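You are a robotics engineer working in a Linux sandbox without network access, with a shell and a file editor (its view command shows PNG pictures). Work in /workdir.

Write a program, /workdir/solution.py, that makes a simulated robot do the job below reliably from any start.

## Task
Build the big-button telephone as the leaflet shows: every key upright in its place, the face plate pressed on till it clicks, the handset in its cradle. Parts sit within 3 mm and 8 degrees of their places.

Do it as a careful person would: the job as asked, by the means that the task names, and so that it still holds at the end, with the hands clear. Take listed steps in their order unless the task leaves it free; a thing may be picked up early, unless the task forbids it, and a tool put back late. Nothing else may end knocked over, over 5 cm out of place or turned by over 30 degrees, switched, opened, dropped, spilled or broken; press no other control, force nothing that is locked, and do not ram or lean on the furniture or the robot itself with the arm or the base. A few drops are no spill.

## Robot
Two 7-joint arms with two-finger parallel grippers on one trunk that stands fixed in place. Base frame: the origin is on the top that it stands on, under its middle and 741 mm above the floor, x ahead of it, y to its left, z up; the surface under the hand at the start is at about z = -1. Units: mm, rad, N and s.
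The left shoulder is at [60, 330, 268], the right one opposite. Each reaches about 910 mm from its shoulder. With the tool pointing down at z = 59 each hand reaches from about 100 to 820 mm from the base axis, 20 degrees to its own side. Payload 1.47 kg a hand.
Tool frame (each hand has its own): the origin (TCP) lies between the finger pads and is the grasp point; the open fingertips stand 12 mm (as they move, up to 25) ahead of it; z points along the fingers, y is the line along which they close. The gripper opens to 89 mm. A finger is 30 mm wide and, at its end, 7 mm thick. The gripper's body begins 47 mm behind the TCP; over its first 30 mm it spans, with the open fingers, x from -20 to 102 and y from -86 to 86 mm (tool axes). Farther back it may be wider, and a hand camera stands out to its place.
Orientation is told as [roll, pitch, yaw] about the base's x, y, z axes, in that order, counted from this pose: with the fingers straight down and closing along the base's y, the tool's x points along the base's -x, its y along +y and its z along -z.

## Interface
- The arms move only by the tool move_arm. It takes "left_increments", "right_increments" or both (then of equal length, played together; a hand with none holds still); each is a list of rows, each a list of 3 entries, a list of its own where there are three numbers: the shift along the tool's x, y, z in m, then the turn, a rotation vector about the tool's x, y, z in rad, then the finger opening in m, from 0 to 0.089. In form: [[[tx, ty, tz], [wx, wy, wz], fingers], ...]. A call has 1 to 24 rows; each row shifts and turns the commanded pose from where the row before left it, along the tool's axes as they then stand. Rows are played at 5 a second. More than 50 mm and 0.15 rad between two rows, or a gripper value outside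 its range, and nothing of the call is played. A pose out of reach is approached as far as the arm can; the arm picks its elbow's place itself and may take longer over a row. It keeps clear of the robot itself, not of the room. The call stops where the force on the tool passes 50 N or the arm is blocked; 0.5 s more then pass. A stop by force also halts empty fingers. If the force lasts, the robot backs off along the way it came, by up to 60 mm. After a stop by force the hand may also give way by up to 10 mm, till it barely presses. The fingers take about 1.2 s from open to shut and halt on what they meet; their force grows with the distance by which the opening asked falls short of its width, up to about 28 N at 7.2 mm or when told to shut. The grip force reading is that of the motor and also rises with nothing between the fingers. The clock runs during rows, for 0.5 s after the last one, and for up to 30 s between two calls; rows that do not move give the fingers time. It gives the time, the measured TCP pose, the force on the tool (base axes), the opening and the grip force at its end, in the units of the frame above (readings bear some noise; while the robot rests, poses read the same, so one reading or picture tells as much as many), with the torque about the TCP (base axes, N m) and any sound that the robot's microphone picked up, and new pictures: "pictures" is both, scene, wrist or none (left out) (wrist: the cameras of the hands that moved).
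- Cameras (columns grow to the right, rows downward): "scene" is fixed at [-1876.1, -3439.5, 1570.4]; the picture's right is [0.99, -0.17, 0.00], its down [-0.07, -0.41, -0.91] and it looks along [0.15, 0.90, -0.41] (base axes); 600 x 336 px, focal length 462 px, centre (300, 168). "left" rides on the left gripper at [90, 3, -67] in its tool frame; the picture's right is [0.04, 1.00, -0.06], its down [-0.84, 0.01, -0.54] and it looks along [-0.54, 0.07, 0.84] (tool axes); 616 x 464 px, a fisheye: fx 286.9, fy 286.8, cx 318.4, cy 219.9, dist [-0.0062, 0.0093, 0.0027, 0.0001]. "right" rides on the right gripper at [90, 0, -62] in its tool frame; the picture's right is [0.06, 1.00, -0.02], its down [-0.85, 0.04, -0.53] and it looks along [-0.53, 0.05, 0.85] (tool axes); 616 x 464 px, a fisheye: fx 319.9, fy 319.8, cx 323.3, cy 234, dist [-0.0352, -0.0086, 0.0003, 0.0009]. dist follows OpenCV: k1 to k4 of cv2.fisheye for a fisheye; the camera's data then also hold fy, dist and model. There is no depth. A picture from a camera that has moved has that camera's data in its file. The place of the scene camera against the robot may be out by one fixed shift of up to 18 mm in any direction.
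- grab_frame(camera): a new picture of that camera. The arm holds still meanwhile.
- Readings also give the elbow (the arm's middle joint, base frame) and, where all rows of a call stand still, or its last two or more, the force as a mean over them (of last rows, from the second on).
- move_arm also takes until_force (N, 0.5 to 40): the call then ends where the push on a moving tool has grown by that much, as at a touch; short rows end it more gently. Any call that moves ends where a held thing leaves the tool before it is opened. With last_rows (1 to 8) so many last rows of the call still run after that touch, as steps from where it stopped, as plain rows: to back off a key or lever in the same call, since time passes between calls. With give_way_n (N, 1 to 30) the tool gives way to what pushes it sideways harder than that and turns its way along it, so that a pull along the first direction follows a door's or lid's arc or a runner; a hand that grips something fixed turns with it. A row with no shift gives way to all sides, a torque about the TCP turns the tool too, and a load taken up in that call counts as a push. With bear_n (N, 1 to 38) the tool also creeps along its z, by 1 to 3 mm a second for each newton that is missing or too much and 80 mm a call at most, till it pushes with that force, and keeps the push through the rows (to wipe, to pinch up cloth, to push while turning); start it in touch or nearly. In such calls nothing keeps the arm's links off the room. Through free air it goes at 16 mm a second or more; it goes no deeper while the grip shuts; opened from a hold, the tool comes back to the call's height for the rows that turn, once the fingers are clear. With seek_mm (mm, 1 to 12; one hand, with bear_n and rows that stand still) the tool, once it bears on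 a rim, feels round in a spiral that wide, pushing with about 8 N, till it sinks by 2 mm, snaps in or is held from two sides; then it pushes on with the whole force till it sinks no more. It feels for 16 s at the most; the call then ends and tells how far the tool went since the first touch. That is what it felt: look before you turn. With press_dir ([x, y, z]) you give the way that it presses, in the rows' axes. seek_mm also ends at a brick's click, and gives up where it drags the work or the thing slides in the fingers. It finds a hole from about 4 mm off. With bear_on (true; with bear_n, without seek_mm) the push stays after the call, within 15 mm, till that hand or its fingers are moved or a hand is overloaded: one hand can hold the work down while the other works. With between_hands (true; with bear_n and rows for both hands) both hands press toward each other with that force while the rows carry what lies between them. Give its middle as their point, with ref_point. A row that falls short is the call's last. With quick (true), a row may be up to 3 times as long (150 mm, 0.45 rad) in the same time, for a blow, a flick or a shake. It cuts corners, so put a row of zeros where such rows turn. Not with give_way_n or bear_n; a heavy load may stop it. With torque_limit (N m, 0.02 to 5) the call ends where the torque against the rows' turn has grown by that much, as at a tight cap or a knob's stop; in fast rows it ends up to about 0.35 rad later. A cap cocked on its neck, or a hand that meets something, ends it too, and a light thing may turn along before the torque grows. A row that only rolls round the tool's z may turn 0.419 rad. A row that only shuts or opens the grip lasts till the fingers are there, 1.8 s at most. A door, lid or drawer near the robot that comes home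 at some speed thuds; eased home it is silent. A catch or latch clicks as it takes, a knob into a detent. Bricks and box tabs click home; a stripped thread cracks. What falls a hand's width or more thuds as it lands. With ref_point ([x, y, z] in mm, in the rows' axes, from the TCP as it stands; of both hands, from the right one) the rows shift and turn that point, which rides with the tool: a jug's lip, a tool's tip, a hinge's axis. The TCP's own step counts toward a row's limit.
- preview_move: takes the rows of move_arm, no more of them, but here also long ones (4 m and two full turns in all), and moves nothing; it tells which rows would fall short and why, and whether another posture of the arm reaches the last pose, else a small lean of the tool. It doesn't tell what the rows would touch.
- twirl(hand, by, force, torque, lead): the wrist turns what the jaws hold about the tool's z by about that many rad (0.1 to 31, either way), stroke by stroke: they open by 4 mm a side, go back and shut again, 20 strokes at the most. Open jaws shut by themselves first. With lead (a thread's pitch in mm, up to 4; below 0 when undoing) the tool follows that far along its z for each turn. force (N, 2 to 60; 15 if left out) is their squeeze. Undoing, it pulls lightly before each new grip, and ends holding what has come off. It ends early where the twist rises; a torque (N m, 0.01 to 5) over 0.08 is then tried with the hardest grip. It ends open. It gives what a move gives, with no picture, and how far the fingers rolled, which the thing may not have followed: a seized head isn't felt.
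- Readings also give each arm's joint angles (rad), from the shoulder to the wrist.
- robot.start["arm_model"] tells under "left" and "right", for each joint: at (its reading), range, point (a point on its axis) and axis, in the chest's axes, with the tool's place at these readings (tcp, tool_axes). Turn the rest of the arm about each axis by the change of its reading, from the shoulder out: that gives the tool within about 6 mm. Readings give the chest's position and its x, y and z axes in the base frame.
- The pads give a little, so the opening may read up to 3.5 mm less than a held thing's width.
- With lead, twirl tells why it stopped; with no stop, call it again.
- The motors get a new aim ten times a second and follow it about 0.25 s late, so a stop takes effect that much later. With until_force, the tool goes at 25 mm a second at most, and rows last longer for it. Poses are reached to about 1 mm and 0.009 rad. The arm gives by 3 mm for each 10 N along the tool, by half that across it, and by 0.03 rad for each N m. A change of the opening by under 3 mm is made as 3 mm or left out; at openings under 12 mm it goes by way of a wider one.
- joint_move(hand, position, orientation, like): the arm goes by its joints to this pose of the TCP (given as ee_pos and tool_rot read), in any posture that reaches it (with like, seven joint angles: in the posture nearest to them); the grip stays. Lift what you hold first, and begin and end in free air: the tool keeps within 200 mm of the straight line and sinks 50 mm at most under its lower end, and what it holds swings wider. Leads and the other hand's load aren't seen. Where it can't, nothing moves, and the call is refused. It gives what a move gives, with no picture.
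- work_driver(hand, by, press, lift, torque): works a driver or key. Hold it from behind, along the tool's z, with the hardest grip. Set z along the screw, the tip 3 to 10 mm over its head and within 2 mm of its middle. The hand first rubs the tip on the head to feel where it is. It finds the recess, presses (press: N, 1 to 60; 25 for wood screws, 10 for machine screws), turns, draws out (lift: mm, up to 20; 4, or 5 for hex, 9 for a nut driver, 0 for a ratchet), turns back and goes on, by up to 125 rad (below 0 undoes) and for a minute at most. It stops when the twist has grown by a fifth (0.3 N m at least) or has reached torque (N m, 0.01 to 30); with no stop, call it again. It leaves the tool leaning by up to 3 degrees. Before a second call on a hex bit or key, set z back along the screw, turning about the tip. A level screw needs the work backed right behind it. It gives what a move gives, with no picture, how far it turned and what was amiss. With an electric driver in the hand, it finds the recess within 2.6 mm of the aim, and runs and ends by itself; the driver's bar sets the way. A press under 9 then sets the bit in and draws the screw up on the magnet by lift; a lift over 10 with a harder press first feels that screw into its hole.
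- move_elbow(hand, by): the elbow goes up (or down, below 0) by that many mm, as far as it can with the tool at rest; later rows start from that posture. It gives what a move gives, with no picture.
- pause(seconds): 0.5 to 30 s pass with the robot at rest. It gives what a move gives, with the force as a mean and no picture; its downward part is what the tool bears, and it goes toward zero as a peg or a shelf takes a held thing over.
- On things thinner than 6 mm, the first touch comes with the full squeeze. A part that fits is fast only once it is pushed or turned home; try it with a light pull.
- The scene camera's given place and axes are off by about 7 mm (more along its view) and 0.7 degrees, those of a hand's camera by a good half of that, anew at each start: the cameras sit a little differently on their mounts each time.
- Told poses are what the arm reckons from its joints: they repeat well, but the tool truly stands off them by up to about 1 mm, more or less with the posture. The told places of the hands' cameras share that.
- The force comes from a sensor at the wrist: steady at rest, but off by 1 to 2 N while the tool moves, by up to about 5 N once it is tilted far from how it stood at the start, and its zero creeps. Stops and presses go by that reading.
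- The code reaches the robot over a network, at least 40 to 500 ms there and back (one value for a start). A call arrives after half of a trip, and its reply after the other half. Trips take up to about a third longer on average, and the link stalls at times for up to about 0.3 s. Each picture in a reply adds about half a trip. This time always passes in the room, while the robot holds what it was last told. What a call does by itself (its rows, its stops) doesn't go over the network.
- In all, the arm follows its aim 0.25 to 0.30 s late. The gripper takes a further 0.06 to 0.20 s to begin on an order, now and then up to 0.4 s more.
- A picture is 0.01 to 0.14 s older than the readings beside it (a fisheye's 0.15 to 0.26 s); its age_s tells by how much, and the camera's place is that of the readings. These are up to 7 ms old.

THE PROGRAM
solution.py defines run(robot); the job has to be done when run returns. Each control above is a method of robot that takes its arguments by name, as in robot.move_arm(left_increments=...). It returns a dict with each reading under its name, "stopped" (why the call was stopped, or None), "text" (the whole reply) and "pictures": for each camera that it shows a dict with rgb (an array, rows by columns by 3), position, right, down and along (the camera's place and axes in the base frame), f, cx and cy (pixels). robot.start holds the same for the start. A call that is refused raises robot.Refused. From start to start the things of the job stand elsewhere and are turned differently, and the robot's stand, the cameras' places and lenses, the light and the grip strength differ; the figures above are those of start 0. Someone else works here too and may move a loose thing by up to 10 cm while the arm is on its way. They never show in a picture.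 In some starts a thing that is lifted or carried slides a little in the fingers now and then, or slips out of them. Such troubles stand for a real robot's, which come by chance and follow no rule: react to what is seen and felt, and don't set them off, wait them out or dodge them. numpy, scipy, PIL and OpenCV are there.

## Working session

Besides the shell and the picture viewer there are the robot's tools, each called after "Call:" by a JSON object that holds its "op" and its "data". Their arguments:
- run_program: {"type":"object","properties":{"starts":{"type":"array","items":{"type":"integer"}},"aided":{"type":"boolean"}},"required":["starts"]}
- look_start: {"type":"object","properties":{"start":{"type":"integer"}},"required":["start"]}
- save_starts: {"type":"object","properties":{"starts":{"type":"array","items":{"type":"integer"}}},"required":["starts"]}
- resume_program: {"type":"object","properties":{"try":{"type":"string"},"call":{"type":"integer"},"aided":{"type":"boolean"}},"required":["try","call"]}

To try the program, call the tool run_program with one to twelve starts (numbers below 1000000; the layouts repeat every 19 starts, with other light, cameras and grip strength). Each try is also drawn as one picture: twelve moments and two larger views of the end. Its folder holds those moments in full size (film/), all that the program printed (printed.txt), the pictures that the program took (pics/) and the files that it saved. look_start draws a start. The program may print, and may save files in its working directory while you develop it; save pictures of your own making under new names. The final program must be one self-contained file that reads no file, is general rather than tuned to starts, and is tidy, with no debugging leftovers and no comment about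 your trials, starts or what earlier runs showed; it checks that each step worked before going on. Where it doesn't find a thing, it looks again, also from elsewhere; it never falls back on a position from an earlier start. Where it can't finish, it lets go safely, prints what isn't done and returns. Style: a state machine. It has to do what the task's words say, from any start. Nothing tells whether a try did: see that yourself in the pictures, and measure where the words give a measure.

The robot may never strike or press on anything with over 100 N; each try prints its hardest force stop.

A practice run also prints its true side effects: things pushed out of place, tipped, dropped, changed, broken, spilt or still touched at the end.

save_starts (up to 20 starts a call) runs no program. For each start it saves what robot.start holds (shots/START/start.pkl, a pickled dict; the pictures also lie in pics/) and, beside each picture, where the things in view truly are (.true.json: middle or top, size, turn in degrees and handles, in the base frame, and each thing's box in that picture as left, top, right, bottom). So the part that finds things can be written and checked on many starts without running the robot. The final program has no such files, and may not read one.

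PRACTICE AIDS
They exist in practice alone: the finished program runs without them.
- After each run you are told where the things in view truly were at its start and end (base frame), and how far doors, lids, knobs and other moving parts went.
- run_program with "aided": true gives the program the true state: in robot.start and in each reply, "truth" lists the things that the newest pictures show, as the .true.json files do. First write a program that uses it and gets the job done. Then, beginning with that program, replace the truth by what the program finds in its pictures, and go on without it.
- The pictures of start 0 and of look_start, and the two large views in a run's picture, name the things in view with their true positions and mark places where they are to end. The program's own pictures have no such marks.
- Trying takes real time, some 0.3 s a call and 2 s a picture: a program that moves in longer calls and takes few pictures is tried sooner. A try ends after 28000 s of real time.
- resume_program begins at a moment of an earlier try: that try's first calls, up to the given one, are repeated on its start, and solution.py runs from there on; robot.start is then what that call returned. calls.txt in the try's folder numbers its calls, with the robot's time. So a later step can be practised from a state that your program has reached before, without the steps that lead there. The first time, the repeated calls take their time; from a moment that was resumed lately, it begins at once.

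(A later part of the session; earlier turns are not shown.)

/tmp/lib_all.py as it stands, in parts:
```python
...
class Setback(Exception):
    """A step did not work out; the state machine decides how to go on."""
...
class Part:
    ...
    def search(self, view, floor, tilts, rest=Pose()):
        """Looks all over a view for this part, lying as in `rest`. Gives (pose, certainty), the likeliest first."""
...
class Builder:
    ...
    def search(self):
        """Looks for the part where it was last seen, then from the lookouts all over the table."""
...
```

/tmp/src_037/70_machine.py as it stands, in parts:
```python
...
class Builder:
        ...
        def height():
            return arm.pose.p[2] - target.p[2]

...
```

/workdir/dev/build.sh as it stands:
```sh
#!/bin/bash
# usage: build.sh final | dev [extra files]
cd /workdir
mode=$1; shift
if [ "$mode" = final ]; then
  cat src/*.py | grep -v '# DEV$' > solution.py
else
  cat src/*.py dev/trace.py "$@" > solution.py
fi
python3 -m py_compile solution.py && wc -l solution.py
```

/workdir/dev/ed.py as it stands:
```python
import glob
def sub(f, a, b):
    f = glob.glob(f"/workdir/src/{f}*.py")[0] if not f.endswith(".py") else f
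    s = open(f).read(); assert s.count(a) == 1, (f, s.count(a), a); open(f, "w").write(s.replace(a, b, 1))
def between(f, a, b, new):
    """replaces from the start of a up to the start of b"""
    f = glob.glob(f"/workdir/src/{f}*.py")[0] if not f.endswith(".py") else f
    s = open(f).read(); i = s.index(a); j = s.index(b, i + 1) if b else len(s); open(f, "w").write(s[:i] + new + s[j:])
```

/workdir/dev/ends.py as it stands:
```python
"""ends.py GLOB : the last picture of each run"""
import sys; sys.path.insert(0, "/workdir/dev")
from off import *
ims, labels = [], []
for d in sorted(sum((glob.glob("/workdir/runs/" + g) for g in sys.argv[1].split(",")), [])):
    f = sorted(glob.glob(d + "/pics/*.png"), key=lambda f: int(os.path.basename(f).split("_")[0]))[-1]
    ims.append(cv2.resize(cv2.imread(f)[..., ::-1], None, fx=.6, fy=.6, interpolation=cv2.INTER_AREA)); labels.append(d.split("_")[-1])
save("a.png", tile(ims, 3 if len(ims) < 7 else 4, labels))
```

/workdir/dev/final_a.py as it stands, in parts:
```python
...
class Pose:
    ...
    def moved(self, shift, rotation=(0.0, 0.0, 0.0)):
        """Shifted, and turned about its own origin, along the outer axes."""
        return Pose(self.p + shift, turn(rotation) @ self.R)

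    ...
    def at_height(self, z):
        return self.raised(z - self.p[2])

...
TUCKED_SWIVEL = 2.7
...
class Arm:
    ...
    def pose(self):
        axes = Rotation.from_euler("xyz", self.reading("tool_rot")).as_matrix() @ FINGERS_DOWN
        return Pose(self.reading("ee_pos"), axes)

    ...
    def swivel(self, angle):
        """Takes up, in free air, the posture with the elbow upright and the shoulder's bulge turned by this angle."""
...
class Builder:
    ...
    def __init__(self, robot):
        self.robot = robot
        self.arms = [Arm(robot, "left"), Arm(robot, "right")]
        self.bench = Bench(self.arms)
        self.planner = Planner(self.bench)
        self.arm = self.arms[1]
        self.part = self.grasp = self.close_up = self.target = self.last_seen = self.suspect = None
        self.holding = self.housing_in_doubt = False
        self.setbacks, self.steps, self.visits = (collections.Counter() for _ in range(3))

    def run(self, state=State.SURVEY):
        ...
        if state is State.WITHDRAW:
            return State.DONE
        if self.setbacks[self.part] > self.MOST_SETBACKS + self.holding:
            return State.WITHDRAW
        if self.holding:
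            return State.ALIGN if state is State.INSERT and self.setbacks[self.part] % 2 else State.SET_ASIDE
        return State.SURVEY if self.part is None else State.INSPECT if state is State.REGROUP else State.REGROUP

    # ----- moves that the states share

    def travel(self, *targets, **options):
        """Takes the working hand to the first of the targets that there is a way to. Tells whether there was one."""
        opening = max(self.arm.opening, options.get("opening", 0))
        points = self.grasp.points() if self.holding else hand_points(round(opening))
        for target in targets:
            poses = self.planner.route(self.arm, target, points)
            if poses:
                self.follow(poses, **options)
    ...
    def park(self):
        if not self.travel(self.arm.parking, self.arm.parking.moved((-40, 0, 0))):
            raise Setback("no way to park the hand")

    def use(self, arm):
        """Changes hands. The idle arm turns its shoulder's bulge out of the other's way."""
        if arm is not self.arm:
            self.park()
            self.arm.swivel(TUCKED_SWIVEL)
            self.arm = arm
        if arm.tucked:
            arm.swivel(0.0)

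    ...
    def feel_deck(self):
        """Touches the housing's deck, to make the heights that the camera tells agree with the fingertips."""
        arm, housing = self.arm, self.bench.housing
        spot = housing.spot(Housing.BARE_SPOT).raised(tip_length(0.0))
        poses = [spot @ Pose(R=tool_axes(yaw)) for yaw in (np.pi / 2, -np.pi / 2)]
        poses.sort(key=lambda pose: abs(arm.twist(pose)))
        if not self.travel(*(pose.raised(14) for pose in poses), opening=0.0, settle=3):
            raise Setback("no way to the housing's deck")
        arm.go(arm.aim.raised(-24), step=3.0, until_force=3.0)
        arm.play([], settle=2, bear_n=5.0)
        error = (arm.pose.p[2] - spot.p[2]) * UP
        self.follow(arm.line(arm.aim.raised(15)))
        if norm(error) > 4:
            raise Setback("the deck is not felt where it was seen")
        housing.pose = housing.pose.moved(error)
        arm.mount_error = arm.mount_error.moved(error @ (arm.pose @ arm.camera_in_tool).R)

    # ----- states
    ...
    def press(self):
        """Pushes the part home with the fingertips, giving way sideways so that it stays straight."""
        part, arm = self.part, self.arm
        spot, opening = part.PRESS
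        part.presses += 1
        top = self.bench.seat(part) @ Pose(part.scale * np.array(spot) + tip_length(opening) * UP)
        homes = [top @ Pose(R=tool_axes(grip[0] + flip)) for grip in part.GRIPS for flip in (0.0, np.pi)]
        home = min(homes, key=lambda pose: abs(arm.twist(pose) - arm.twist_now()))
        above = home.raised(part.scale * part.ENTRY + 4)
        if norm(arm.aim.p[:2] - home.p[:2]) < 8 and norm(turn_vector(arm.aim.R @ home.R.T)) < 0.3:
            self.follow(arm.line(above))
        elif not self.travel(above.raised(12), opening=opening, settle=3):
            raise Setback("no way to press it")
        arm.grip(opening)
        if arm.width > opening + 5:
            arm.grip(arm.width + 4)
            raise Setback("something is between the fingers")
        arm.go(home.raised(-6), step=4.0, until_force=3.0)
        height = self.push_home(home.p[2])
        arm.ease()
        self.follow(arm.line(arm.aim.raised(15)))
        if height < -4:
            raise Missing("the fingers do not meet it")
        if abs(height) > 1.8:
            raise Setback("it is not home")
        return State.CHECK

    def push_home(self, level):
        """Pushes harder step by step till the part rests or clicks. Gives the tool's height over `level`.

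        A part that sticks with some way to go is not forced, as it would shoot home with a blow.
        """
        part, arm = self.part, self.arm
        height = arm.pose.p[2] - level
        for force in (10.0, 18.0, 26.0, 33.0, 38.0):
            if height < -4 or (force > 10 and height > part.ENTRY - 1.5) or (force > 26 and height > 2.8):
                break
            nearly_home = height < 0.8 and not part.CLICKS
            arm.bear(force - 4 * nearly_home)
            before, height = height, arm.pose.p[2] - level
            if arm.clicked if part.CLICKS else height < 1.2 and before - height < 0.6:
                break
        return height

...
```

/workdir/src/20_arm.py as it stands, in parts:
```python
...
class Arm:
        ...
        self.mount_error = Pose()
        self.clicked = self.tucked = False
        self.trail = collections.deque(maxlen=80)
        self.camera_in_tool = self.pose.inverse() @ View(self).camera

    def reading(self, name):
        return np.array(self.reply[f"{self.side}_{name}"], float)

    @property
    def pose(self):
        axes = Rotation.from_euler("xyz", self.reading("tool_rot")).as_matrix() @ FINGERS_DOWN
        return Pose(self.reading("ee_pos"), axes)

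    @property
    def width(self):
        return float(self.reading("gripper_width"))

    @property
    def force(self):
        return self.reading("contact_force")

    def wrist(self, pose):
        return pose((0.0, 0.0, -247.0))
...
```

View /workdir/view/a.png

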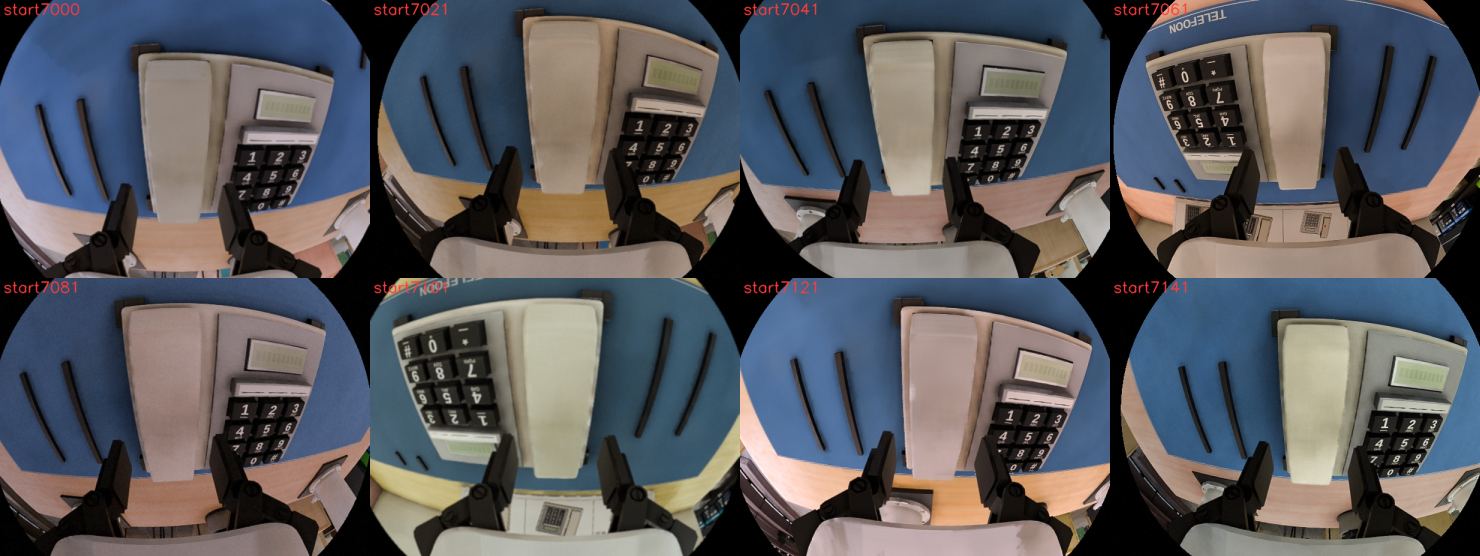

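```bash
cd /workdir && for f in runs/0{28,29,36,37,41}_*/log.txt; do awk -v n=$f '/^## press face plate/{p=1} p&&/^ *press \[/{print n, $0; p=0}' $f; done | cut -c1-140; grep -c "caught in the housing" runs/0{28,29,36,37,41}_*/printed.txt | grep -v ':0'
```

```text
runs/028_start119/log.txt     press [1.6 1.4 1.  0.9 0.3] [ 1.3 -0.6 29.8] True
runs/028_start120/log.txt     press [ 1.3  1.   0.4 -0.2] [ 0.9  0.  23.1] True
runs/028_start126/log.txt     press [1.7 1.5 1.  0.3] [ 1.2 -0.1 22.8] True
runs/028_start130/log.txt     press [1.8 1.5 0.4] [ 0.7  0.1 15.4] True
runs/028_start131/log.txt     press [ 1.2  1.1  0.6  0.5 -0.2] [ 0.7 -1.2 29.6] True
runs/028_start132/log.txt     press [1.7 1.5 1.  0.4] [-1.7  0.1 24.1] True
runs/036_start236/log.txt     press [1.8 1.6 0.9 0.3] [-1.3  0.6 24.3] True
runs/036_start237/log.txt     press [2.3 1.9 0.9] [-0.3  0.  15.7] True
runs/036_start238/log.txt     press [1.9 1.7 1.4 0.6] [ 0.3 -0.7 24.3] True
runs/036_start239/log.txt     press [ 0.7  0.5 -0.4 -0.8] [-0.3 -1.2 23.5] True
runs/036_start241/log.txt     press [1.5 1.3 1.  0.2] [-0.1 -0.1 24.4] True
runs/036_start242/log.txt     press [ 1.5  1.3  0.5 -0.2] [-1.7 -0.5 24.4] True
runs/036_start243/log.txt     press [1.8 1.4 1.1 0.4] [ 0.1  0.9 24.6] True
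runs/037_start5001/log.txt     press [2.2 2.1 1.8 1.1 0.7] [-1.4  0.  31. ] True
runs/037_start5013/log.txt     press [2.  1.7 1.3 0.5] [-0.9  0.  24.9] True
runs/037_start5027/log.txt     press [1.9 1.7 1.2 0.4] [ 0.1  1.4 25.3] True
runs/037_start5055/log.txt     press [1.6 1.3 0.9 0.3] [ 0.2 -0.4 23. ] True
runs/037_start5069/log.txt     press [1.8 1.6 1.1 0.3] [-1.3  1.5 25.5] True
runs/037_start5083/log.txt     press [ 1.   0.7  0.2 -0.3] [ 0.2  0.7 24.4] True
runs/037_start5098/log.txt     press [1.6 1.4 0.9 0. ] [-0.3 -0.4 23.7] True
runs/041_start6004/log.txt     press [ 0.7  0.5  0.  -0.1 -0.9] [-0.3  0.6 33. ] True
runs/041_start6024/log.txt     press [1.8 1.6 1.3 0.5] [-0.2 -1.3 23.6] True
runs/041_start6044/log.txt     press [1.7 1.4 1.  0.3] [ 0.4  1.1 24. ] True
runs/041_start6064/log.txt     press [1.9 1.7 1.4 1.3 0.5] [ 1.2 -1.6 30.1] True
runs/041_start6084/log.txt     press [1.6 1.4 1.  0.9 0.1] [ 1.1 -0.7 30.4] True
runs/041_start6104/log.txt     press [2.9 2.6 2.2 1.6] [-0.7  1.2 24.5] True
runs/041_start6125/log.txt     press [2.1 1.8 1.1 0.4] [-1.4 -0.5 24.8] True
runs/041_start6146/log.txt     press [ 1.1  0.9  0.6  0.5 -0.4] [-0.4  0.9 33.1] Trueawk: fatal: cannot open file `runs/029_*/log.txt' for reading: No such file or directory
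```

```bash
cd /workdir && grep -n "clicked" src/*.py dev/trace.py; PYTHONPATH=dev python3 - <<'E'
from ed import *
sub("70",'''        if abs(height) > 1.8:
            raise Setback("it is not home")
''','''        if part.CLICKS and not self.heard_click:
            raise Setback("it has not clicked")
        if abs(height) > (3.0 if part.CLICKS else 1.8):
            raise Setback("it is not home")
''')
sub("70",'''            if arm.clicked if part.CLICKS else height''','''            if self.heard_click if part.CLICKS else height''')
sub("70",'''    # ----- moves that the states share
''','''    @property
    def heard_click(self):
        """Tells whether there was a click since work on the present part began."""
        return any(arm.clicked for arm in self.arms)

    # ----- moves that the states share
''')
E
grep -h -E "^ *press \[" runs/0{28,36,37,41}_*/log.txt | python3 -c "
import sys,re,numpy as np
h=[];c=[]
for l in sys.stdin:
    v=[float(x) for x in re.search(r'\[(.*?)\]',l).group(1).split()]
    h.append(v[-1]); c.append('True' in l)
h=np.array(h);print(len(h),np.mean(c),np.percentile(h,[0,1,5,50,95,99,100]),np.sort(h)[-12:],np.sort(h)[:8])
"; grep -h -i "heard" runs/041_start6104/log.txt | head -30 | cut -c1-220
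```

```text
src/20_arm.py:65:        self.clicked = self.tucked = False
src/20_arm.py:145:            self.clicked |= bool(re.search("heard:.*(snap|click)", self.reply["text"]))
src/70_machine.py:202:            arm.clicked = False
src/70_machine.py:474:            if arm.clicked if part.CLICKS else height < 1.2 and before - height < 0.6:
src/70_machine.py:476:        trace("press", np.round(heights, 1), arm.force, arm.clicked)  # DEV
471 0.059447983014861996 [-1.6  -1.4  -0.95  0.    0.5   1.2   5.4 ] [0.9 1.  1.1 1.1 1.2 1.2 1.2 1.2 1.4 1.6 2.  5.4] [-1.6 -1.5 -1.5 -1.4 -1.4 -1.4 -1.3 -1.3]
      mv l t803.5 n5 [359.9  70.4  63.2] rot [-0.3  0.  90. ] e [-0.5  0.3 -0.6] F [-0.7  1.2 24.5] w 0.0 21.6 q [ 0.7  0.1  0.   2.5 -0.   0.6 -0.8] {'bear_n': np.float64(26.0), 'give_way_n': 1.0}  ['heard: snap']
```

```bash
cd /workdir && python3 - <<'E'
import glob,re,collections,numpy as np
d=collections.defaultdict(list)
for f in sorted(glob.glob('runs/0[234]*_*/log.txt')):
    if f[5:8] not in ('028','036','037','041'): continue
    part=None
    for l in open(f):
        m=re.match(r'## press (.*) t\d',l)
        if m: part=m.group(1)
        if re.match(r' *press \[',l):
            v=[float(x) for x in re.search(r'\[(.*?)\]',l).group(1).split()]
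            d['key' if part.startswith('key') else part].append((v[-1],f[14:-8]))
for k,v in d.items():
    a=np.array([x for x,_ in v]); print(k,len(a),'mean %.2f sd %.2f'%(a.mean(),a.std()),sorted(v)[:3],sorted(v)[-3:])
E
```

```text
speaker 29 mean -0.41 sd 0.47 [(-1.6, '5055'), (-1.3, '239'), (-1.2, '6004')] [(0.0, '238'), (0.3, '5001'), (0.7, '6104')]
display 29 mean 0.05 sd 0.26 [(-0.9, '239'), (-0.4, '131'), (-0.2, '5055')] [(0.3, '6104'), (0.3, '6125'), (0.5, '242')]
key 340 mean 0.03 sd 0.53 [(-1.5, '5055'), (-1.5, '5055'), (-1.4, '5055')] [(1.4, '6104'), (2.0, '5042'), (5.4, '5001')]
face plate 28 mean 0.23 sd 0.49 [(-0.9, '6004'), (-0.8, '239'), (-0.4, '6146')] [(0.7, '5001'), (0.9, '237'), (1.6, '6104')]
circuit board 23 mean -0.57 sd 0.15 [(-1.0, '6146'), (-0.8, '6004'), (-0.7, '237')] [(-0.4, '6024'), (-0.4, '6064'), (-0.3, '6125')]
handset 22 mean -0.11 sd 0.57 [(-1.3, '239'), (-1.2, '5055'), (-1.1, '5083')] [(0.5, '238'), (0.5, '5001'), (1.1, '6104')]
```

```bash
cd /workdir && for r in 037_start5055 041_start6104 036_start239; do grep -E "CAL|deck felt" runs/$r/log.txt | cut -c1-150; done; python3 - <<'E'
import glob,re,collections,numpy as np
for f in sorted(glob.glob('runs/0[234]*_*/log.txt')):
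    if f[5:8] not in ('028','036','037','041'): continue
    part=None; d=collections.defaultdict(list); z=[]; xy=[]
    for l in open(f):
        m=re.match(r' *CAL \S+ \(([-\d.]+), ([-\d.]+), ([-\d.]+)\)',l)
        if m: cz=float(m.group(3)); xy.append((float(m.group(1)),float(m.group(2))))
        m=re.match(r' *deck felt (\S+)',l)
        if m: z.append(cz+float(m.group(1)))
        m=re.match(r' *mv (.) ',l)
        if m: arm=m.group(1)
        m=re.match(r'## press (.*) t\d',l)
        if m: part=m.group(1)
        if re.match(r' *press \[',l) and not part.startswith('circ'):
            v=[float(x) for x in re.search(r'\[(.*?)\]',l).group(1).split()]
            d[arm].append(v[-1])
    print(f[5:-8],'L-R deck %.1f'%(z[-2]-z[-1]),'xy',np.round(np.subtract(xy[-2],xy[-1]),1),{a:(len(v),round(float(np.median(v)),1)) for a,v in sorted(d.items())})
E
```

```text
    CAL 0.89 (343.3, 25.1, 27.0) yaw -96.9 tilt 0.0 0.9638 [-2.31  1.23 -1.62] [-0.54 -0.41 -1.11]
    deck felt 0.08284971701388599
    CAL 0.92 (343.6, 26.4, 27.6) yaw -96.7 tilt 0.0 0.9690 [ 4.76 -0.28 -0.27] [-0.21  0.65 -0.01]
    deck felt 0.8227151353477353
    CAL 0.91 (330.8, 104.9, 21.2) yaw -89.8 tilt 0.0 1.0307 [-3.66 -2.9   2.03] [ 0.06  0.43 -0.14]
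    deck felt 0.5402078298759818
    CAL 0.94 (330.1, 105.1, 20.5) yaw -89.8 tilt 0.0 1.0317 [ 0.65  4.54 -2.69] [ 0.3  -0.12  0.63]
    deck felt 0.45518324288763523
    CAL 0.93 (310.8, 46.0, 21.0) yaw -90.8 tilt 0.0 0.9904 [0.98 2.1  8.88] [-0.82 -0.49  0.42]
    deck felt -0.006538420998793981
    CAL 0.91 (311.0, 46.1, 21.2) yaw -91.0 tilt 0.0 0.9933 [-2.14 -1.36 -1.09] [0.22 0.22 0.1 ]
    deck felt 1.1840628663064194
028_start119 L-R deck -0.1 xy [-0.1 -0.3] {'l': (11, 0.0), 'r': (4, -0.1)}
028_start120 L-R deck -0.3 xy [-0.8  0.6] {'l': (5, -0.4), 'r': (10, 0.0)}
028_start126 L-R deck -0.3 xy [-0.1  0.1] {'l': (11, 0.1), 'r': (4, 0.1)}
028_start130 L-R deck 0.5 xy [-0.1 -0.6] {'l': (10, 0.2), 'r': (5, 0.1)}
028_start131 L-R deck -0.7 xy [ 0.3 -1. ] {'l': (10, -0.3), 'r': (5, 0.2)}
028_start132 L-R deck 0.0 xy [-0.2 -0.1] {'l': (10, 0.0), 'r': (5, 0.2)}
036_start236 L-R deck -0.2 xy [0.5 0.5] {'l': (13, 0.1), 'r': (3, 0.2)}
036_start237 L-R deck -0.2 xy [0.5 0.2] {'l': (15, -0.1), 'r': (1, 0.2)}
036_start238 L-R deck 0.3 xy [0.5 0.2] {'l': (8, 0.5), 'r': (8, 0.0)}
036_start239 L-R deck -1.4 xy [-0.2 -0.1] {'l': (13, -1.0), 'r': (3, 0.1)}
036_start241 L-R deck 0.2 xy [0.2 0.1] {'l': (8, 0.2), 'r': (8, 0.2)}
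036_start242 L-R deck -0.4 xy [-0.7  0. ] {'l': (7, -0.4), 'r': (9, 0.1)}
036_start243 L-R deck 0.2 xy [ 0.1 -0.3] {'l': (14, 0.2), 'r': (2, -0.1)}
037_start5001 L-R deck 0.4 xy [0.5 0.6] {'l': (14, 0.5), 'r': (3, 0.2)}
037_start5013 L-R deck 0.2 xy [ 0.3 -0.4] {'l': (11, 0.3), 'r': (5, 0.2)}
037_start5027 L-R deck 0.0 xy [-0.1 -0.1] {'l': (12, 0.0), 'r': (4, -0.1)}
037_start5042 L-R deck 0.5 xy [-0.2  0.1] {'l': (3, 0.6), 'r': (2, -0.1)}
037_start5055 L-R deck -1.3 xy [-0.3 -1.3] {'l': (11, -1.4), 'r': (5, -0.2)}
037_start5069 L-R deck 0.1 xy [-0.1  0. ] {'l': (14, 0.2), 'r': (2, 0.0)}
037_start5083 L-R deck -1.0 xy [-0.5 -0.7] {'l': (5, -0.8), 'r': (11, 0.0)}
037_start5098 L-R deck -0.3 xy [-0.5  0.1] {'l': (5, 0.0), 'r': (11, 0.1)}
041_start6004 L-R deck -0.9 xy [-0.2 -0.4] {'l': (11, -0.9), 'r': (5, 0.1)}
041_start6024 L-R deck -0.6 xy [-0.1  0. ] {'l': (11, -0.7), 'r': (5, 0.2)}
041_start6044 L-R deck 0.0 xy [0.1 0.1] {'l': (14, 0.2), 'r': (2, 0.2)}
041_start6064 L-R deck 0.0 xy [0.2 0.5] {'l': (10, 0.2), 'r': (6, 0.1)}
041_start6084 L-R deck -0.2 xy [-0.1 -0.1] {'l': (13, -0.1), 'r': (3, 0.2)}
041_start6104 L-R deck 0.8 xy [ 0.7 -0.2] {'l': (12, 1.1), 'r': (4, 0.3)}
041_start6125 L-R deck 0.1 xy [ 0.1 -0.1] {'l': (9, 0.2), 'r': (7, 0.3)}
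041_start6146 L-R deck -0.1 xy [ 0.4 -0.2] {'l': (15, -0.1), 'r': (1, -0.2)}
```

```bash
cd /workdir && PYTHONPATH=dev python3 - <<'E'
from ed import *
sub("70",'''        """Changes hands. The idle arm turns its shoulder's bulge out of the other's way."""
        if arm is not self.arm:
            self.park()
            self.arm.swivel(TUCKED_SWIVEL)
            self.arm = arm
''','''        """Changes hands; each goes by the heights that it has felt. The idle arm turns its shoulder's bulge away."""
        if arm is not self.arm:
            self.park()
            self.arm.swivel(TUCKED_SWIVEL)
            self.arm = arm
            if arm in self.deck_heights:
                self.bench.housing.pose = self.bench.housing.pose.at_height(self.deck_heights[arm])
''')
sub("70",'''        housing.pose = housing.pose.moved(error)
''','''        housing.pose = housing.pose.moved(error)
        self.deck_heights[arm] = housing.pose.p[2]
''')
sub("70",'''        self.holding = self.housing_in_doubt = False
''','''        self.holding = self.housing_in_doubt = False
        self.deck_heights = {}
''')
E
dev/build.sh dev; awk 'length>120 && !/# DEV$/' src/*.py; python3 -c "print([n%19 for n in (7161,7181,7188,7201,7221,7241,7261,7281)])"
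```

```text
2217 solution.py
[17, 18, 6, 0, 1, 2, 3, 4]
```

Call:
{"op": "run_program", "data": {"starts": [7161,7181,7188,7201,7221,7241,7261,7281]}}

```text
start 7161: the program ran to its end; ended at 895 s after 601 calls; force stops 0; side effects: none; picture: runs/043_start7161/film.png
truly, at the start (base frame, mm): telephone circuit board middle [479.0, -125.0, 13.0], turned -147.0 degrees; display module middle [449.0, -229.0, 12.0], turned -164.0 degrees; speaker capsule middle [436.0, 417.0, 8.0], turned -116.0 degrees; one keycap middle [554.0, -252.0, 6.0], turned -134.0 degrees; two keycap middle [356.0, -27.0, 10.0], turned -141.0 degrees; three keycap middle [211.0, -312.0, 10.0], turned 129.0 degrees; four keycap middle [373.0, -311.0, 10.0], turned 64.0 degrees; five keycap middle [478.0, 117.0, 10.0], turned -43.0 degrees; six keycap middle [514.0, 0.0, 10.0], turned -113.0 degrees; seven keycap middle [114.0, -191.0, 2.0], turned -161.0 degrees; eight keycap middle [274.0, -255.0, 10.0], turned -101.0 degrees; nine keycap middle [78.0, 32.0, 2.0], turned 78.0 degrees; star keycap middle [324.0, -75.0, 10.0], turned -151.0 degrees; zero keycap middle [289.0, -335.0, 10.0], turned -54.0 degrees; hash keycap middle [154.0, -124.0, 2.0], turned -79.0 degrees; cordless handset middle [328.0, 484.0, 21.0], turned -180.0 degrees
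truly, at the end (base frame, mm): display module middle [386.0, 72.0, 24.0], turned -87.0 degrees; speaker capsule middle [324.0, 172.0, 30.0], turned -150.0 degrees; one keycap middle [331.0, 101.0, 32.0], turned -87.0 degrees; two keycap middle [333.0, 69.0, 32.0], turned -87.0 degrees; three keycap middle [335.0, 36.0, 32.0], turned -87.0 degrees; four keycap middle [306.0, 100.0, 32.0], turned -87.0 degrees; five keycap middle [308.0, 68.0, 32.0], turned -87.0 degrees; six keycap middle [309.0, 35.0, 32.0], turned -87.0 degrees; seven keycap middle [281.0, 98.0, 32.0], turned -87.0 degrees; eight keycap middle [282.0, 66.0, 32.0], turned -87.0 degrees; nine keycap middle [284.0, 34.0, 32.0], turned -87.0 degrees; star keycap middle [255.0, 97.0, 32.0], turned -87.0 degrees; zero keycap middle [257.0, 65.0, 32.0], turned -87.0 degrees; hash keycap middle [258.0, 32.0, 32.0], turned -87.0 degrees; cordless handset middle [323.0, 171.0, 37.0], turned 93.0 degrees; face plate middle [329.0, 68.0, 33.0], turned -87.0 degrees

start 7181: the program ran to its end; ended at 967 s after 546 calls; force stops 0; side effects: none; picture: runs/043_start7181/film.png
truly, at the start (base frame, mm): telephone circuit board middle [419.0, -92.0, 16.0], turned -92.0 degrees; display module middle [438.0, -245.0, 14.0], turned -127.0 degrees; speaker capsule middle [365.0, 358.0, 10.0], turned -20.0 degrees; one keycap middle [250.0, -29.0, 12.0], turned 38.0 degrees; two keycap middle [314.0, -319.0, 12.0], turned -11.0 degrees; three keycap middle [329.0, -106.0, 12.0], turned -67.0 degrees; four keycap middle [366.0, -238.0, 12.0], turned -117.0 degrees; five keycap middle [276.0, -272.0, 12.0], turned -125.0 degrees; six keycap middle [424.0, 100.0, 12.0], turned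 -43.0 degrees; seven keycap middle [129.0, -145.0, 4.0], turned 125.0 degrees; eight keycap middle [190.0, -74.0, 12.0], turned 151.0 degrees; nine keycap middle [125.0, 15.0, 4.0], turned 27.0 degrees; star keycap middle [395.0, 162.0, 12.0], turned 134.0 degrees; hash keycap middle [240.0, -110.0, 12.0], turned -157.0 degrees; cordless handset middle [295.0, 517.0, 22.0], turned -27.0 degrees; face plate middle [251.0, 317.0, 20.0], turned -87.0 degrees
truly, at the end (base frame, mm): display module middle [329.0, 85.0, 25.0], turned -88.0 degrees; speaker capsule middle [272.0, 183.0, 31.0], turned -55.0 degrees; one keycap middle [278.0, 114.0, 33.0], turned -88.0 degrees; two keycap middle [279.0, 83.0, 33.0], turned -88.0 degrees; three keycap middle [280.0, 52.0, 33.0], turned -88.0 degrees; four keycap middle [253.0, 114.0, 33.0], turned -88.0 degrees; five keycap middle [254.0, 82.0, 33.0], turned -88.0 degrees; six keycap middle [255.0, 51.0, 33.0], turned -88.0 degrees; seven keycap middle [229.0, 113.0, 33.0], turned -88.0 degrees; eight keycap middle [230.0, 82.0, 33.0], turned -88.0 degrees; nine keycap middle [230.0, 51.0, 33.0], turned -89.0 degrees; star keycap middle [204.0, 112.0, 33.0], turned -88.0 degrees; zero keycap middle [205.0, 81.0, 33.0], turned -88.0 degrees; hash keycap middle [206.0, 50.0, 33.0], turned -88.0 degrees; cordless handset middle [272.0, 182.0, 38.0], turned -88.0 degrees; face plate middle [275.0, 83.0, 34.0], turned -87.0 degrees

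start 7188: the program ran to its end; ended at 999 s after 557 calls; force stops 0; side effects: none; picture: runs/043_start7188/film.png
truly, at the start (base frame, mm): telephone circuit board middle [484.0, -220.0, 10.0], turned -141.0 degrees; display module middle [376.0, -427.0, 7.0], turned -103.0 degrees; speaker capsule middle [433.0, 262.0, 4.0], turned -108.0 degrees; one keycap middle [331.0, -169.0, 5.0], turned 71.0 degrees; two keycap middle [456.0, 95.0, 5.0], turned 52.0 degrees; three keycap middle [226.0, -317.0, 5.0], turned -153.0 degrees; four keycap middle [199.0, -258.0, -2.0], turned 42.0 degrees; five keycap middle [443.0, -408.0, 5.0], turned 137.0 degrees; six keycap middle [335.0, -231.0, 5.0], turned 55.0 degrees; seven keycap middle [299.0, -425.0, 5.0], turned 79.0 degrees; eight keycap middle [518.0, -425.0, 5.0], turned 128.0 degrees; nine keycap middle [273.0, -224.0, 5.0], turned -146.0 degrees; star keycap middle [223.0, -129.0, 5.0], turned 32.0 degrees; zero keycap middle [389.0, -144.0, 5.0], turned 132.0 degrees; hash keycap middle [136.0, -272.0, -2.0], turned -99.0 degrees; cordless handset middle [314.0, 410.0, 16.0], turned -117.0 degrees
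truly, at the end (base frame, mm): display module middle [386.0, -23.0, 19.0], turned -85.0 degrees; speaker capsule middle [324.0, 72.0, 25.0], turned -111.0 degrees; one keycap middle [333.0, 5.0, 27.0], turned -86.0 degrees; two keycap middle [335.0, -27.0, 27.0], turned -86.0 degrees; three keycap middle [338.0, -58.0, 27.0], turned -85.0 degrees; four keycap middle [308.0, 2.0, 27.0], turned -86.0 degrees; five keycap middle [311.0, -28.0, 27.0], turned -86.0 degrees; six keycap middle [313.0, -60.0, 27.0], turned -86.0 degrees; seven keycap middle [284.0, 1.0, 27.0], turned -86.0 degrees; eight keycap middle [286.0, -30.0, 27.0], turned -86.0 degrees; nine keycap middle [289.0, -62.0, 27.0], turned -86.0 degrees; star keycap middle [259.0, -1.0, 27.0], turned -85.0 degrees; zero keycap middle [262.0, -32.0, 27.0], turned -86.0 degrees; hash keycap middle [264.0, -64.0, 27.0], turned -86.0 degrees; cordless handset middle [323.0, 72.0, 32.0], turned 94.0 degrees; face plate middle [331.0, -27.0, 28.0], turned -86.0 degrees

start 7201: the program ran to its end; ended at 822 s after 543 calls; force stops 0; side effects: none; picture: runs/043_start7201/film.png
truly, at the start (base frame, mm): telephone circuit board middle [476.0, -147.0, 17.0], turned -19.0 degrees; display module middle [397.0, -328.0, 16.0], turned -27.0 degrees; speaker capsule middle [470.0, 373.0, 12.0], turned 16.0 degrees; one keycap middle [539.0, -314.0, 12.0], turned 22.0 degrees; two keycap middle [265.0, -230.0, 14.0], turned -93.0 degrees; three keycap middle [392.0, -199.0, 14.0], turned 173.0 degrees; four keycap middle [262.0, -369.0, 14.0], turned 69.0 degrees; five keycap middle [316.0, -86.0, 14.0], turned 67.0 degrees; six keycap middle [290.0, -151.0, 14.0], turned -22.0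 degrees; seven keycap middle [230.0, -323.0, 14.0], turned 142.0 degrees; eight keycap middle [417.0, -71.0, 14.0], turned 132.0 degrees; nine keycap middle [185.0, -69.0, 6.0], turned 90.0 degrees; star keycap middle [393.0, -159.0, 14.0], turned 108.0 degrees; zero keycap middle [337.0, -154.0, 14.0], turned -93.0 degrees; hash keycap middle [219.0, -207.0, 14.0], turned -108.0 degrees; cordless handset middle [353.0, 469.0, 27.0], turned -70.0 degrees
truly, at the end (base frame, mm): display module middle [388.0, 47.0, 27.0], turned 91.0 degrees; speaker capsule middle [331.0, 148.0, 34.0], turned -18.0 degrees; one keycap middle [336.0, 79.0, 36.0], turned -89.0 degrees; two keycap middle [337.0, 46.0, 36.0], turned -89.0 degrees; three keycap middle [337.0, 14.0, 36.0], turned -89.0 degrees; four keycap middle [311.0, 78.0, 36.0], turned -89.0 degrees; five keycap middle [312.0, 46.0, 36.0], turned -89.0 degrees; six keycap middle [312.0, 14.0, 36.0], turned -89.0 degrees; seven keycap middle [286.0, 77.0, 36.0], turned -89.0 degrees; eight keycap middle [287.0, 45.0, 36.0], turned -89.0 degrees; nine keycap middle [287.0, 14.0, 36.0], turned -89.0 degrees; star keycap middle [261.0, 77.0, 36.0], turned -89.0 degrees; zero keycap middle [262.0, 45.0, 36.0], turned -89.0 degrees; hash keycap middle [262.0, 13.0, 36.0], turned -89.0 degrees; cordless handset middle [331.0, 148.0, 41.0], turned -89.0 degrees; face plate middle [333.0, 46.0, 37.0], turned -89.0 degrees

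start 7221: the program ran to its end; ended at 1017 s after 580 calls; force stops 0; side effects: none; picture: runs/043_start7221/film.png
truly, at the start (base frame, mm): telephone circuit board middle [462.0, -174.0, 17.0], turned 93.0 degrees; display module middle [411.0, -297.0, 15.0], turned -170.0 degrees; speaker capsule middle [536.0, 252.0, 11.0], turned -141.0 degrees; one keycap middle [179.0, -285.0, 13.0], turned 88.0 degrees; two keycap middle [478.0, -359.0, 13.0], turned 76.0 degrees; three keycap middle [265.0, -285.0, 13.0], turned 43.0 degrees; four keycap middle [310.0, -238.0, 13.0], turned -42.0 degrees; five keycap middle [361.0, -391.0, 13.0], turned -122.0 degrees; six keycap middle [454.0, -89.0, 13.0], turned -59.0 degrees; eight keycap middle [302.0, -163.0, 13.0], turned 122.0 degrees; nine keycap middle [203.0, -105.0, 13.0], turned 85.0 degrees; star keycap middle [217.0, -380.0, 13.0], turned -125.0 degrees; zero keycap middle [406.0, -202.0, 13.0], turned 133.0 degrees; hash keycap middle [479.0, 149.0, 13.0], turned 11.0 degrees; cordless handset middle [442.0, 360.0, 26.0], turned -94.0 degrees; face plate middle [316.0, 267.0, 20.0], turned 83.0 degrees
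truly, at the end (base frame, mm): telephone circuit board middle [391.0, -14.0, 20.0], turned -97.0 degrees; display module middle [391.0, -13.0, 26.0], turned -97.0 degrees; speaker capsule middle [350.0, 90.0, 32.0], turned -162.0 degrees; one keycap middle [347.0, 23.0, 34.0], turned -97.0 degrees; two keycap middle [342.0, -7.0, 34.0], turned -97.0 degrees; three keycap middle [339.0, -38.0, 34.0], turned -97.0 degrees; four keycap middle [323.0, 26.0, 34.0], turned -97.0 degrees; five keycap middle [319.0, -4.0, 34.0], turned -97.0 degrees; six keycap middle [315.0, -34.0, 34.0], turned -97.0 degrees; seven keycap middle [299.0, 29.0, 34.0], turned -97.0 degrees; eight keycap middle [295.0, -2.0, 34.0], turned -97.0 degrees; nine keycap middle [291.0, -32.0, 34.0], turned -97.0 degrees; star keycap middle [275.0, 32.0, 34.0], turned -97.0 degrees; zero keycap middle [271.0, 1.0, 34.0], turned -97.0 degrees; hash keycap middle [267.0, -29.0, 34.0], turned -97.0 degrees; cordless handset middle [350.0, 91.0, 39.0], turned -97.0 degrees

start 7241: the program ran to its end; ended at 1060 s after 569 calls; force stops 0; side effects: none; picture: runs/043_start7241/film.png
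truly, at the start (base frame, mm): telephone circuit board middle [501.0, -78.0, 12.0], turned -89.0 degrees; display module middle [556.0, -211.0, 9.0], turned 176.0 degrees; speaker capsule middle [483.0, 427.0, 5.0], turned 31.0 degrees; one keycap middle [521.0, -293.0, 7.0], turned 36.0 degrees; two keycap middle [248.0, -199.0, 7.0], turned 117.0 degrees; three keycap middle [462.0, 135.0, 7.0], turned 105.0 degrees; four keycap middle [243.0, -268.0, 7.0], turned -30.0 degrees; five keycap middle [304.0, -310.0, 7.0], turned -22.0 degrees; six keycap middle [325.0, -22.0, 7.0], turned -178.0 degrees; seven keycap middle [278.0, -98.0, 7.0], turned -151.0 degrees; eight keycap middle [379.0, -98.0, 7.0], turned -131.0 degrees; nine keycap middle [152.0, 25.0, -1.0], turned -149.0 degrees; star keycap middle [364.0, -245.0, 7.0], turned 108.0 degrees; zero keycap middle [403.0, -35.0, 7.0], turned -177.0 degrees; hash keycap middle [152.0, -171.0, -1.0], turned 8.0 degrees; cordless handset middle [319.0, 486.0, 21.0], turned -85.0 degrees
truly, at the end (base frame, mm): display module middle [399.0, 105.0, 21.0], turned -87.0 degrees; speaker capsule middle [335.0, 206.0, 27.0], turned -8.0 degrees; one keycap middle [344.0, 135.0, 30.0], turned -86.0 degrees; two keycap middle [346.0, 101.0, 30.0], turned -86.0 degrees; three keycap middle [348.0, 69.0, 30.0], turned -86.0 degrees; four keycap middle [319.0, 133.0, 30.0], turned -86.0 degrees; five keycap middle [321.0, 100.0, 30.0], turned -87.0 degrees; six keycap middle [323.0, 67.0, 30.0], turned -87.0 degrees; seven keycap middle [293.0, 131.0, 30.0], turned -87.0 degrees; eight keycap middle [295.0, 98.0, 30.0], turned -87.0 degrees; nine keycap middle [297.0, 65.0, 30.0], turned -86.0 degrees; star keycap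 middle [267.0, 129.0, 30.0], turned -86.0 degrees; zero keycap middle [269.0, 97.0, 30.0], turned -87.0 degrees; hash keycap middle [271.0, 64.0, 30.0], turned -86.0 degrees; cordless handset middle [335.0, 208.0, 35.0], turned -86.0 degrees; face plate middle [342.0, 102.0, 31.0], turned -87.0 degrees

start 7261: the program ran to its end; ended at 867 s after 559 calls; force stops 0; side effects: none; picture: runs/043_start7261/film.png
truly, at the start (base frame, mm): telephone circuit board middle [495.0, -150.0, 14.0], turned -167.0 degrees; display module middle [389.0, -172.0, 11.0], turned -13.0 degrees; speaker capsule middle [477.0, 301.0, 7.0], turned 148.0 degrees; one keycap middle [265.0, -341.0, 9.0], turned -39.0 degrees; two keycap middle [222.0, -212.0, 9.0], turned 127.0 degrees; three keycap middle [441.0, -103.0, 9.0], turned 169.0 degrees; four keycap middle [199.0, -335.0, 6.0], turned 116.0 degrees; five keycap middle [401.0, -294.0, 9.0], turned 47.0 degrees; six keycap middle [224.0, -71.0, 9.0], turned 131.0 degrees; seven keycap middle [481.0, 29.0, 9.0], turned 179.0 degrees; eight keycap middle [320.0, -203.0, 9.0], turned -24.0 degrees; nine keycap middle [475.0, -340.0, 9.0], turned 57.0 degrees; star keycap middle [487.0, 92.0, 9.0], turned -13.0 degrees; zero keycap middle [162.0, -244.0, 1.0], turned -99.0 degrees; hash keycap middle [405.0, -76.0, 9.0], turned 150.0 degrees; cordless handset middle [351.0, 401.0, 23.0], turned 96.0 degrees
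truly, at the end (base frame, mm): telephone circuit board middle [406.0, 41.0, 17.0], turned -90.0 degrees; display module middle [406.0, 40.0, 23.0], turned 90.0 degrees; speaker capsule middle [350.0, 145.0, 29.0], turned 105.0 degrees; one keycap middle [354.0, 73.0, 32.0], turned -90.0 degrees; two keycap middle [354.0, 40.0, 32.0], turned -90.0 degrees; three keycap middle [353.0, 7.0, 32.0], turned -91.0 degrees; four keycap middle [328.0, 73.0, 32.0], turned -91.0 degrees; five keycap middle [328.0, 41.0, 32.0], turned -90.0 degrees; six keycap middle [328.0, 8.0, 32.0], turned -91.0 degrees; seven keycap middle [302.0, 74.0, 32.0], turned -91.0 degrees; eight keycap middle [302.0, 41.0, 32.0], turned -90.0 degrees; nine keycap middle [302.0, 8.0, 32.0], turned -91.0 degrees; star keycap middle [276.0, 73.0, 32.0], turned -90.0 degrees; zero keycap middle [276.0, 40.0, 32.0], turned -90.0 degrees; hash keycap middle [276.0, 8.0, 32.0], turned -90.0 degrees; cordless handset middle [349.0, 145.0, 36.0], turned 90.0 degrees

start 7281: the program ran to its end; ended at 908 s after 544 calls; force stops 0; side effects: none; picture: runs/043_start7281/film.png
truly, at the start (base frame, mm): telephone circuit board middle [444.0, -197.0, 12.0], turned -58.0 degrees; display module middle [465.0, -376.0, 9.0], turned 78.0 degrees; speaker capsule middle [486.0, 251.0, 6.0], turned 65.0 degrees; one keycap middle [228.0, -87.0, 7.0], turned 80.0 degrees; two keycap middle [249.0, -360.0, 7.0], turned -23.0 degrees; three keycap middle [409.0, -104.0, 7.0], turned 43.0 degrees; four keycap middle [410.0, -402.0, 7.0], turned 168.0 degrees; five keycap middle [195.0, -301.0, 7.0], turned 67.0 degrees; six keycap middle [343.0, -185.0, 7.0], turned 171.0 degrees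; seven keycap middle [493.0, -61.0, 7.0], turned -179.0 degrees; eight keycap middle [202.0, -251.0, 7.0], turned 2.0 degrees; nine keycap middle [309.0, -304.0, 7.0], turned -78.0 degrees; star keycap middle [204.0, -367.0, 7.0], turned 17.0 degrees; zero keycap middle [79.0, -173.0, 0.0], turned -171.0 degrees; hash keycap middle [311.0, -178.0, 7.0], turned -100.0 degrees; cordless handset middle [370.0, 361.0, 20.0], turned 76.0 degrees
truly, at the end (base frame, mm): display module middle [399.0, -4.0, 20.0], turned 83.0 degrees; speaker capsule middle [357.0, 100.0, 26.0], turned 28.0 degrees; one keycap middle [353.0, 33.0, 28.0], turned -97.0 degrees; two keycap middle [348.0, 2.0, 29.0], turned -97.0 degrees; three keycap middle [345.0, -28.0, 28.0], turned -97.0 degrees; four keycap middle [329.0, 36.0, 28.0], turned -97.0 degrees; five keycap middle [325.0, 5.0, 28.0], turned -97.0 degrees; six keycap middle [321.0, -26.0, 28.0], turned -97.0 degrees; seven keycap middle [305.0, 38.0, 28.0], turned -97.0 degrees; eight keycap middle [301.0, 8.0, 28.0], turned -97.0 degrees; nine keycap middle [297.0, -23.0, 28.0], turned -97.0 degrees; star keycap middle [281.0, 41.0, 28.0], turned -97.0 degrees; zero keycap middle [277.0, 11.0, 28.0], turned -97.0 degrees; hash keycap middle [274.0, -20.0, 28.0], turned -97.0 degrees; cordless handset middle [356.0, 99.0, 33.0], turned 83.0 degrees; face plate middle [345.0, 3.0, 29.0], turned -97.0 degrees
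```

```bash
cd /workdir && export OMP_NUM_THREADS=1 OPENBLAS_NUM_THREADS=1; python3 dev/summ.py '043*' | cut -c1-220; cat > dev/heights.py <<'E'
import glob,re,collections,sys,numpy as np
for f in sorted(glob.glob('runs/%s/log.txt'%sys.argv[1])):
    part=None; d=collections.defaultdict(list); z=[]; click=None
    for l in open(f):
        m=re.match(r' *CAL \S+ \(([-\d.]+), ([-\d.]+), ([-\d.]+)\)',l)
        if m: cz=float(m.group(3))
        m=re.match(r' *deck felt (\S+)',l)
        if m: z.append(cz+float(m.group(1)))
        m=re.match(r' *mv (.) ',l)
        if m: arm=m.group(1)
        m=re.match(r'## press (.*) t\d',l)
        if m: part=m.group(1)
        if re.match(r' *press \[',l):
            v=[float(x) for x in re.search(r'\[(.*?)\]',l).group(1).split()]
            d[arm].append(v[-1])
            if part.startswith('face'): click=l.strip()
    print(f[5:-8],'L-R %.1f'%(z[-2]-z[-1]),{a:(len(v),min(v),max(v)) for a,v in sorted(d.items())},click)
E
python3 dev/heights.py '043*'; python3 dev/ends.py '043*'
```

```text
== 043_start7161 withdraw  t889.7 cpu 66 real 1266 | felt 0.4 0.7 | cal 0.90 0.93 0.81 | previews 0 | nudges 9:1 0:1  | wedged  | aside 9
    ! key #, insert: it is caught in the housing 
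== 043_start7181 withdraw  t960.9 cpu 93 real 1337 | felt -0.5 1.4 | cal 0.90 0.94 0.73 | previews 0 | nudges  | wedged  | aside
    odd: 1 hold 0.81 [ 2.6  0.2 -2.1] 14; 6 check 0.64; * pick 0.66; face hold 0.75 [-0.3  0.9  4.1] -0
== 043_start7188 withdraw  t994.9 cpu 60 real 1409 | felt 0.0 0.3 | cal 0.95 0.70 0.77 | previews 9 | nudges  | wedged  | aside #
== 043_start7201 withdraw  t818.9 cpu 64 real 1151 | felt -0.1 0.8 | cal 0.94 0.96 0.82 | previews 0 | nudges  | wedged  | aside
    odd: circ check 0.39; 1 pick 0.22; face refit 0.61; face check 0.66
    ! key 1, pick: it has moved 
== 043_start7221 withdraw  t1013.5 cpu 73 real 1329 | felt 0.9 -0.1 | cal 0.93 0.89 0.76 | previews 0 | nudges  | wedged  | aside disp
    odd: disp hold 0.79 [-16.   -0.1  -1.7] 18
    ! display, inspect: not where it was 
== 043_start7241 withdraw  t1056.0 cpu 72 real 1466 | felt 0.0 0.6 | cal 0.93 0.92 0.80 | previews 0 | nudges  | wedged  | aside
    odd: hand hold 0.90 [-0.3  0.3  5.7] -0
    ! key 1, align: stopped in row 11 (right hand): the held thing left the tool; the commanded pose is now the measured one 
== 043_start7261 withdraw  t864.7 cpu 64 real 1250 | felt 0.3 -0.2 | cal 0.91 0.84 0.79 | previews 0 | nudges  | wedged  | aside 4
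    odd: 2 hold 0.90 [ 0.1 -0.1  2.3] -0; * pick 0.03
    ! key 7, pick: the fingers met something 
    ! key *, pick: it has moved 
== 043_start7281 withdraw  t904.5 cpu 67 real 1267 | felt -0.3 -0.2 | cal 0.92 0.94 0.79 | previews 0 | nudges 9:1  | wedged  | aside
043_start7161 L-R 0.2 {'l': (11, -0.3, 0.1), 'r': (6, -0.7, 0.3)} press [1.5 1.3 0.1] [-0.1 -0.3 15.5] True
043_start7181 L-R -0.1 {'l': (15, -0.3, 0.4), 'r': (2, -0.3, 0.5)} press [1.9 1.7 1.3 1.1 0.5] [-1.4 -0.9 32.9] True
043_start7188 L-R -0.6 {'l': (5, 0.2, 0.5), 'r': (12, -0.6, 0.3)} press [2.  1.7 1.4 0.3] [ 0.4 -2.7 23.8] True
043_start7201 L-R -0.2 {'l': (14, -0.2, 0.6), 'r': (3, -0.7, 0.2)} press [1.8 1.6 1.1 0.6] [-0.7  0.8 25.1] True
043_start7221 L-R -0.6 {'l': (11, -0.1, 0.5), 'r': (6, -0.6, 0.3)} press [1.6 1.3 0.9 0.3] [-0.6  0.1 23.4] True
043_start7241 L-R -0.4 {'l': (14, -0.4, 1.6), 'r': (3, -0.5, 0.3)} press [3.  2.7 2.2 2.  1.6] [-0.1 -1.5 30.8] True
043_start7261 L-R 0.3 {'l': (12, -0.6, 0.3), 'r': (5, 0.0, 0.3)} press [1.5 1.1 0.6 0.3] [-0.1  0.8 25.4] True
043_start7281 L-R 0.1 {'l': (13, -0.3, 0.4), 'r': (4, -0.4, 0.1)} press [1.8 1.6 0.8 0.3] [-1.2  0.2 23.7] True
```

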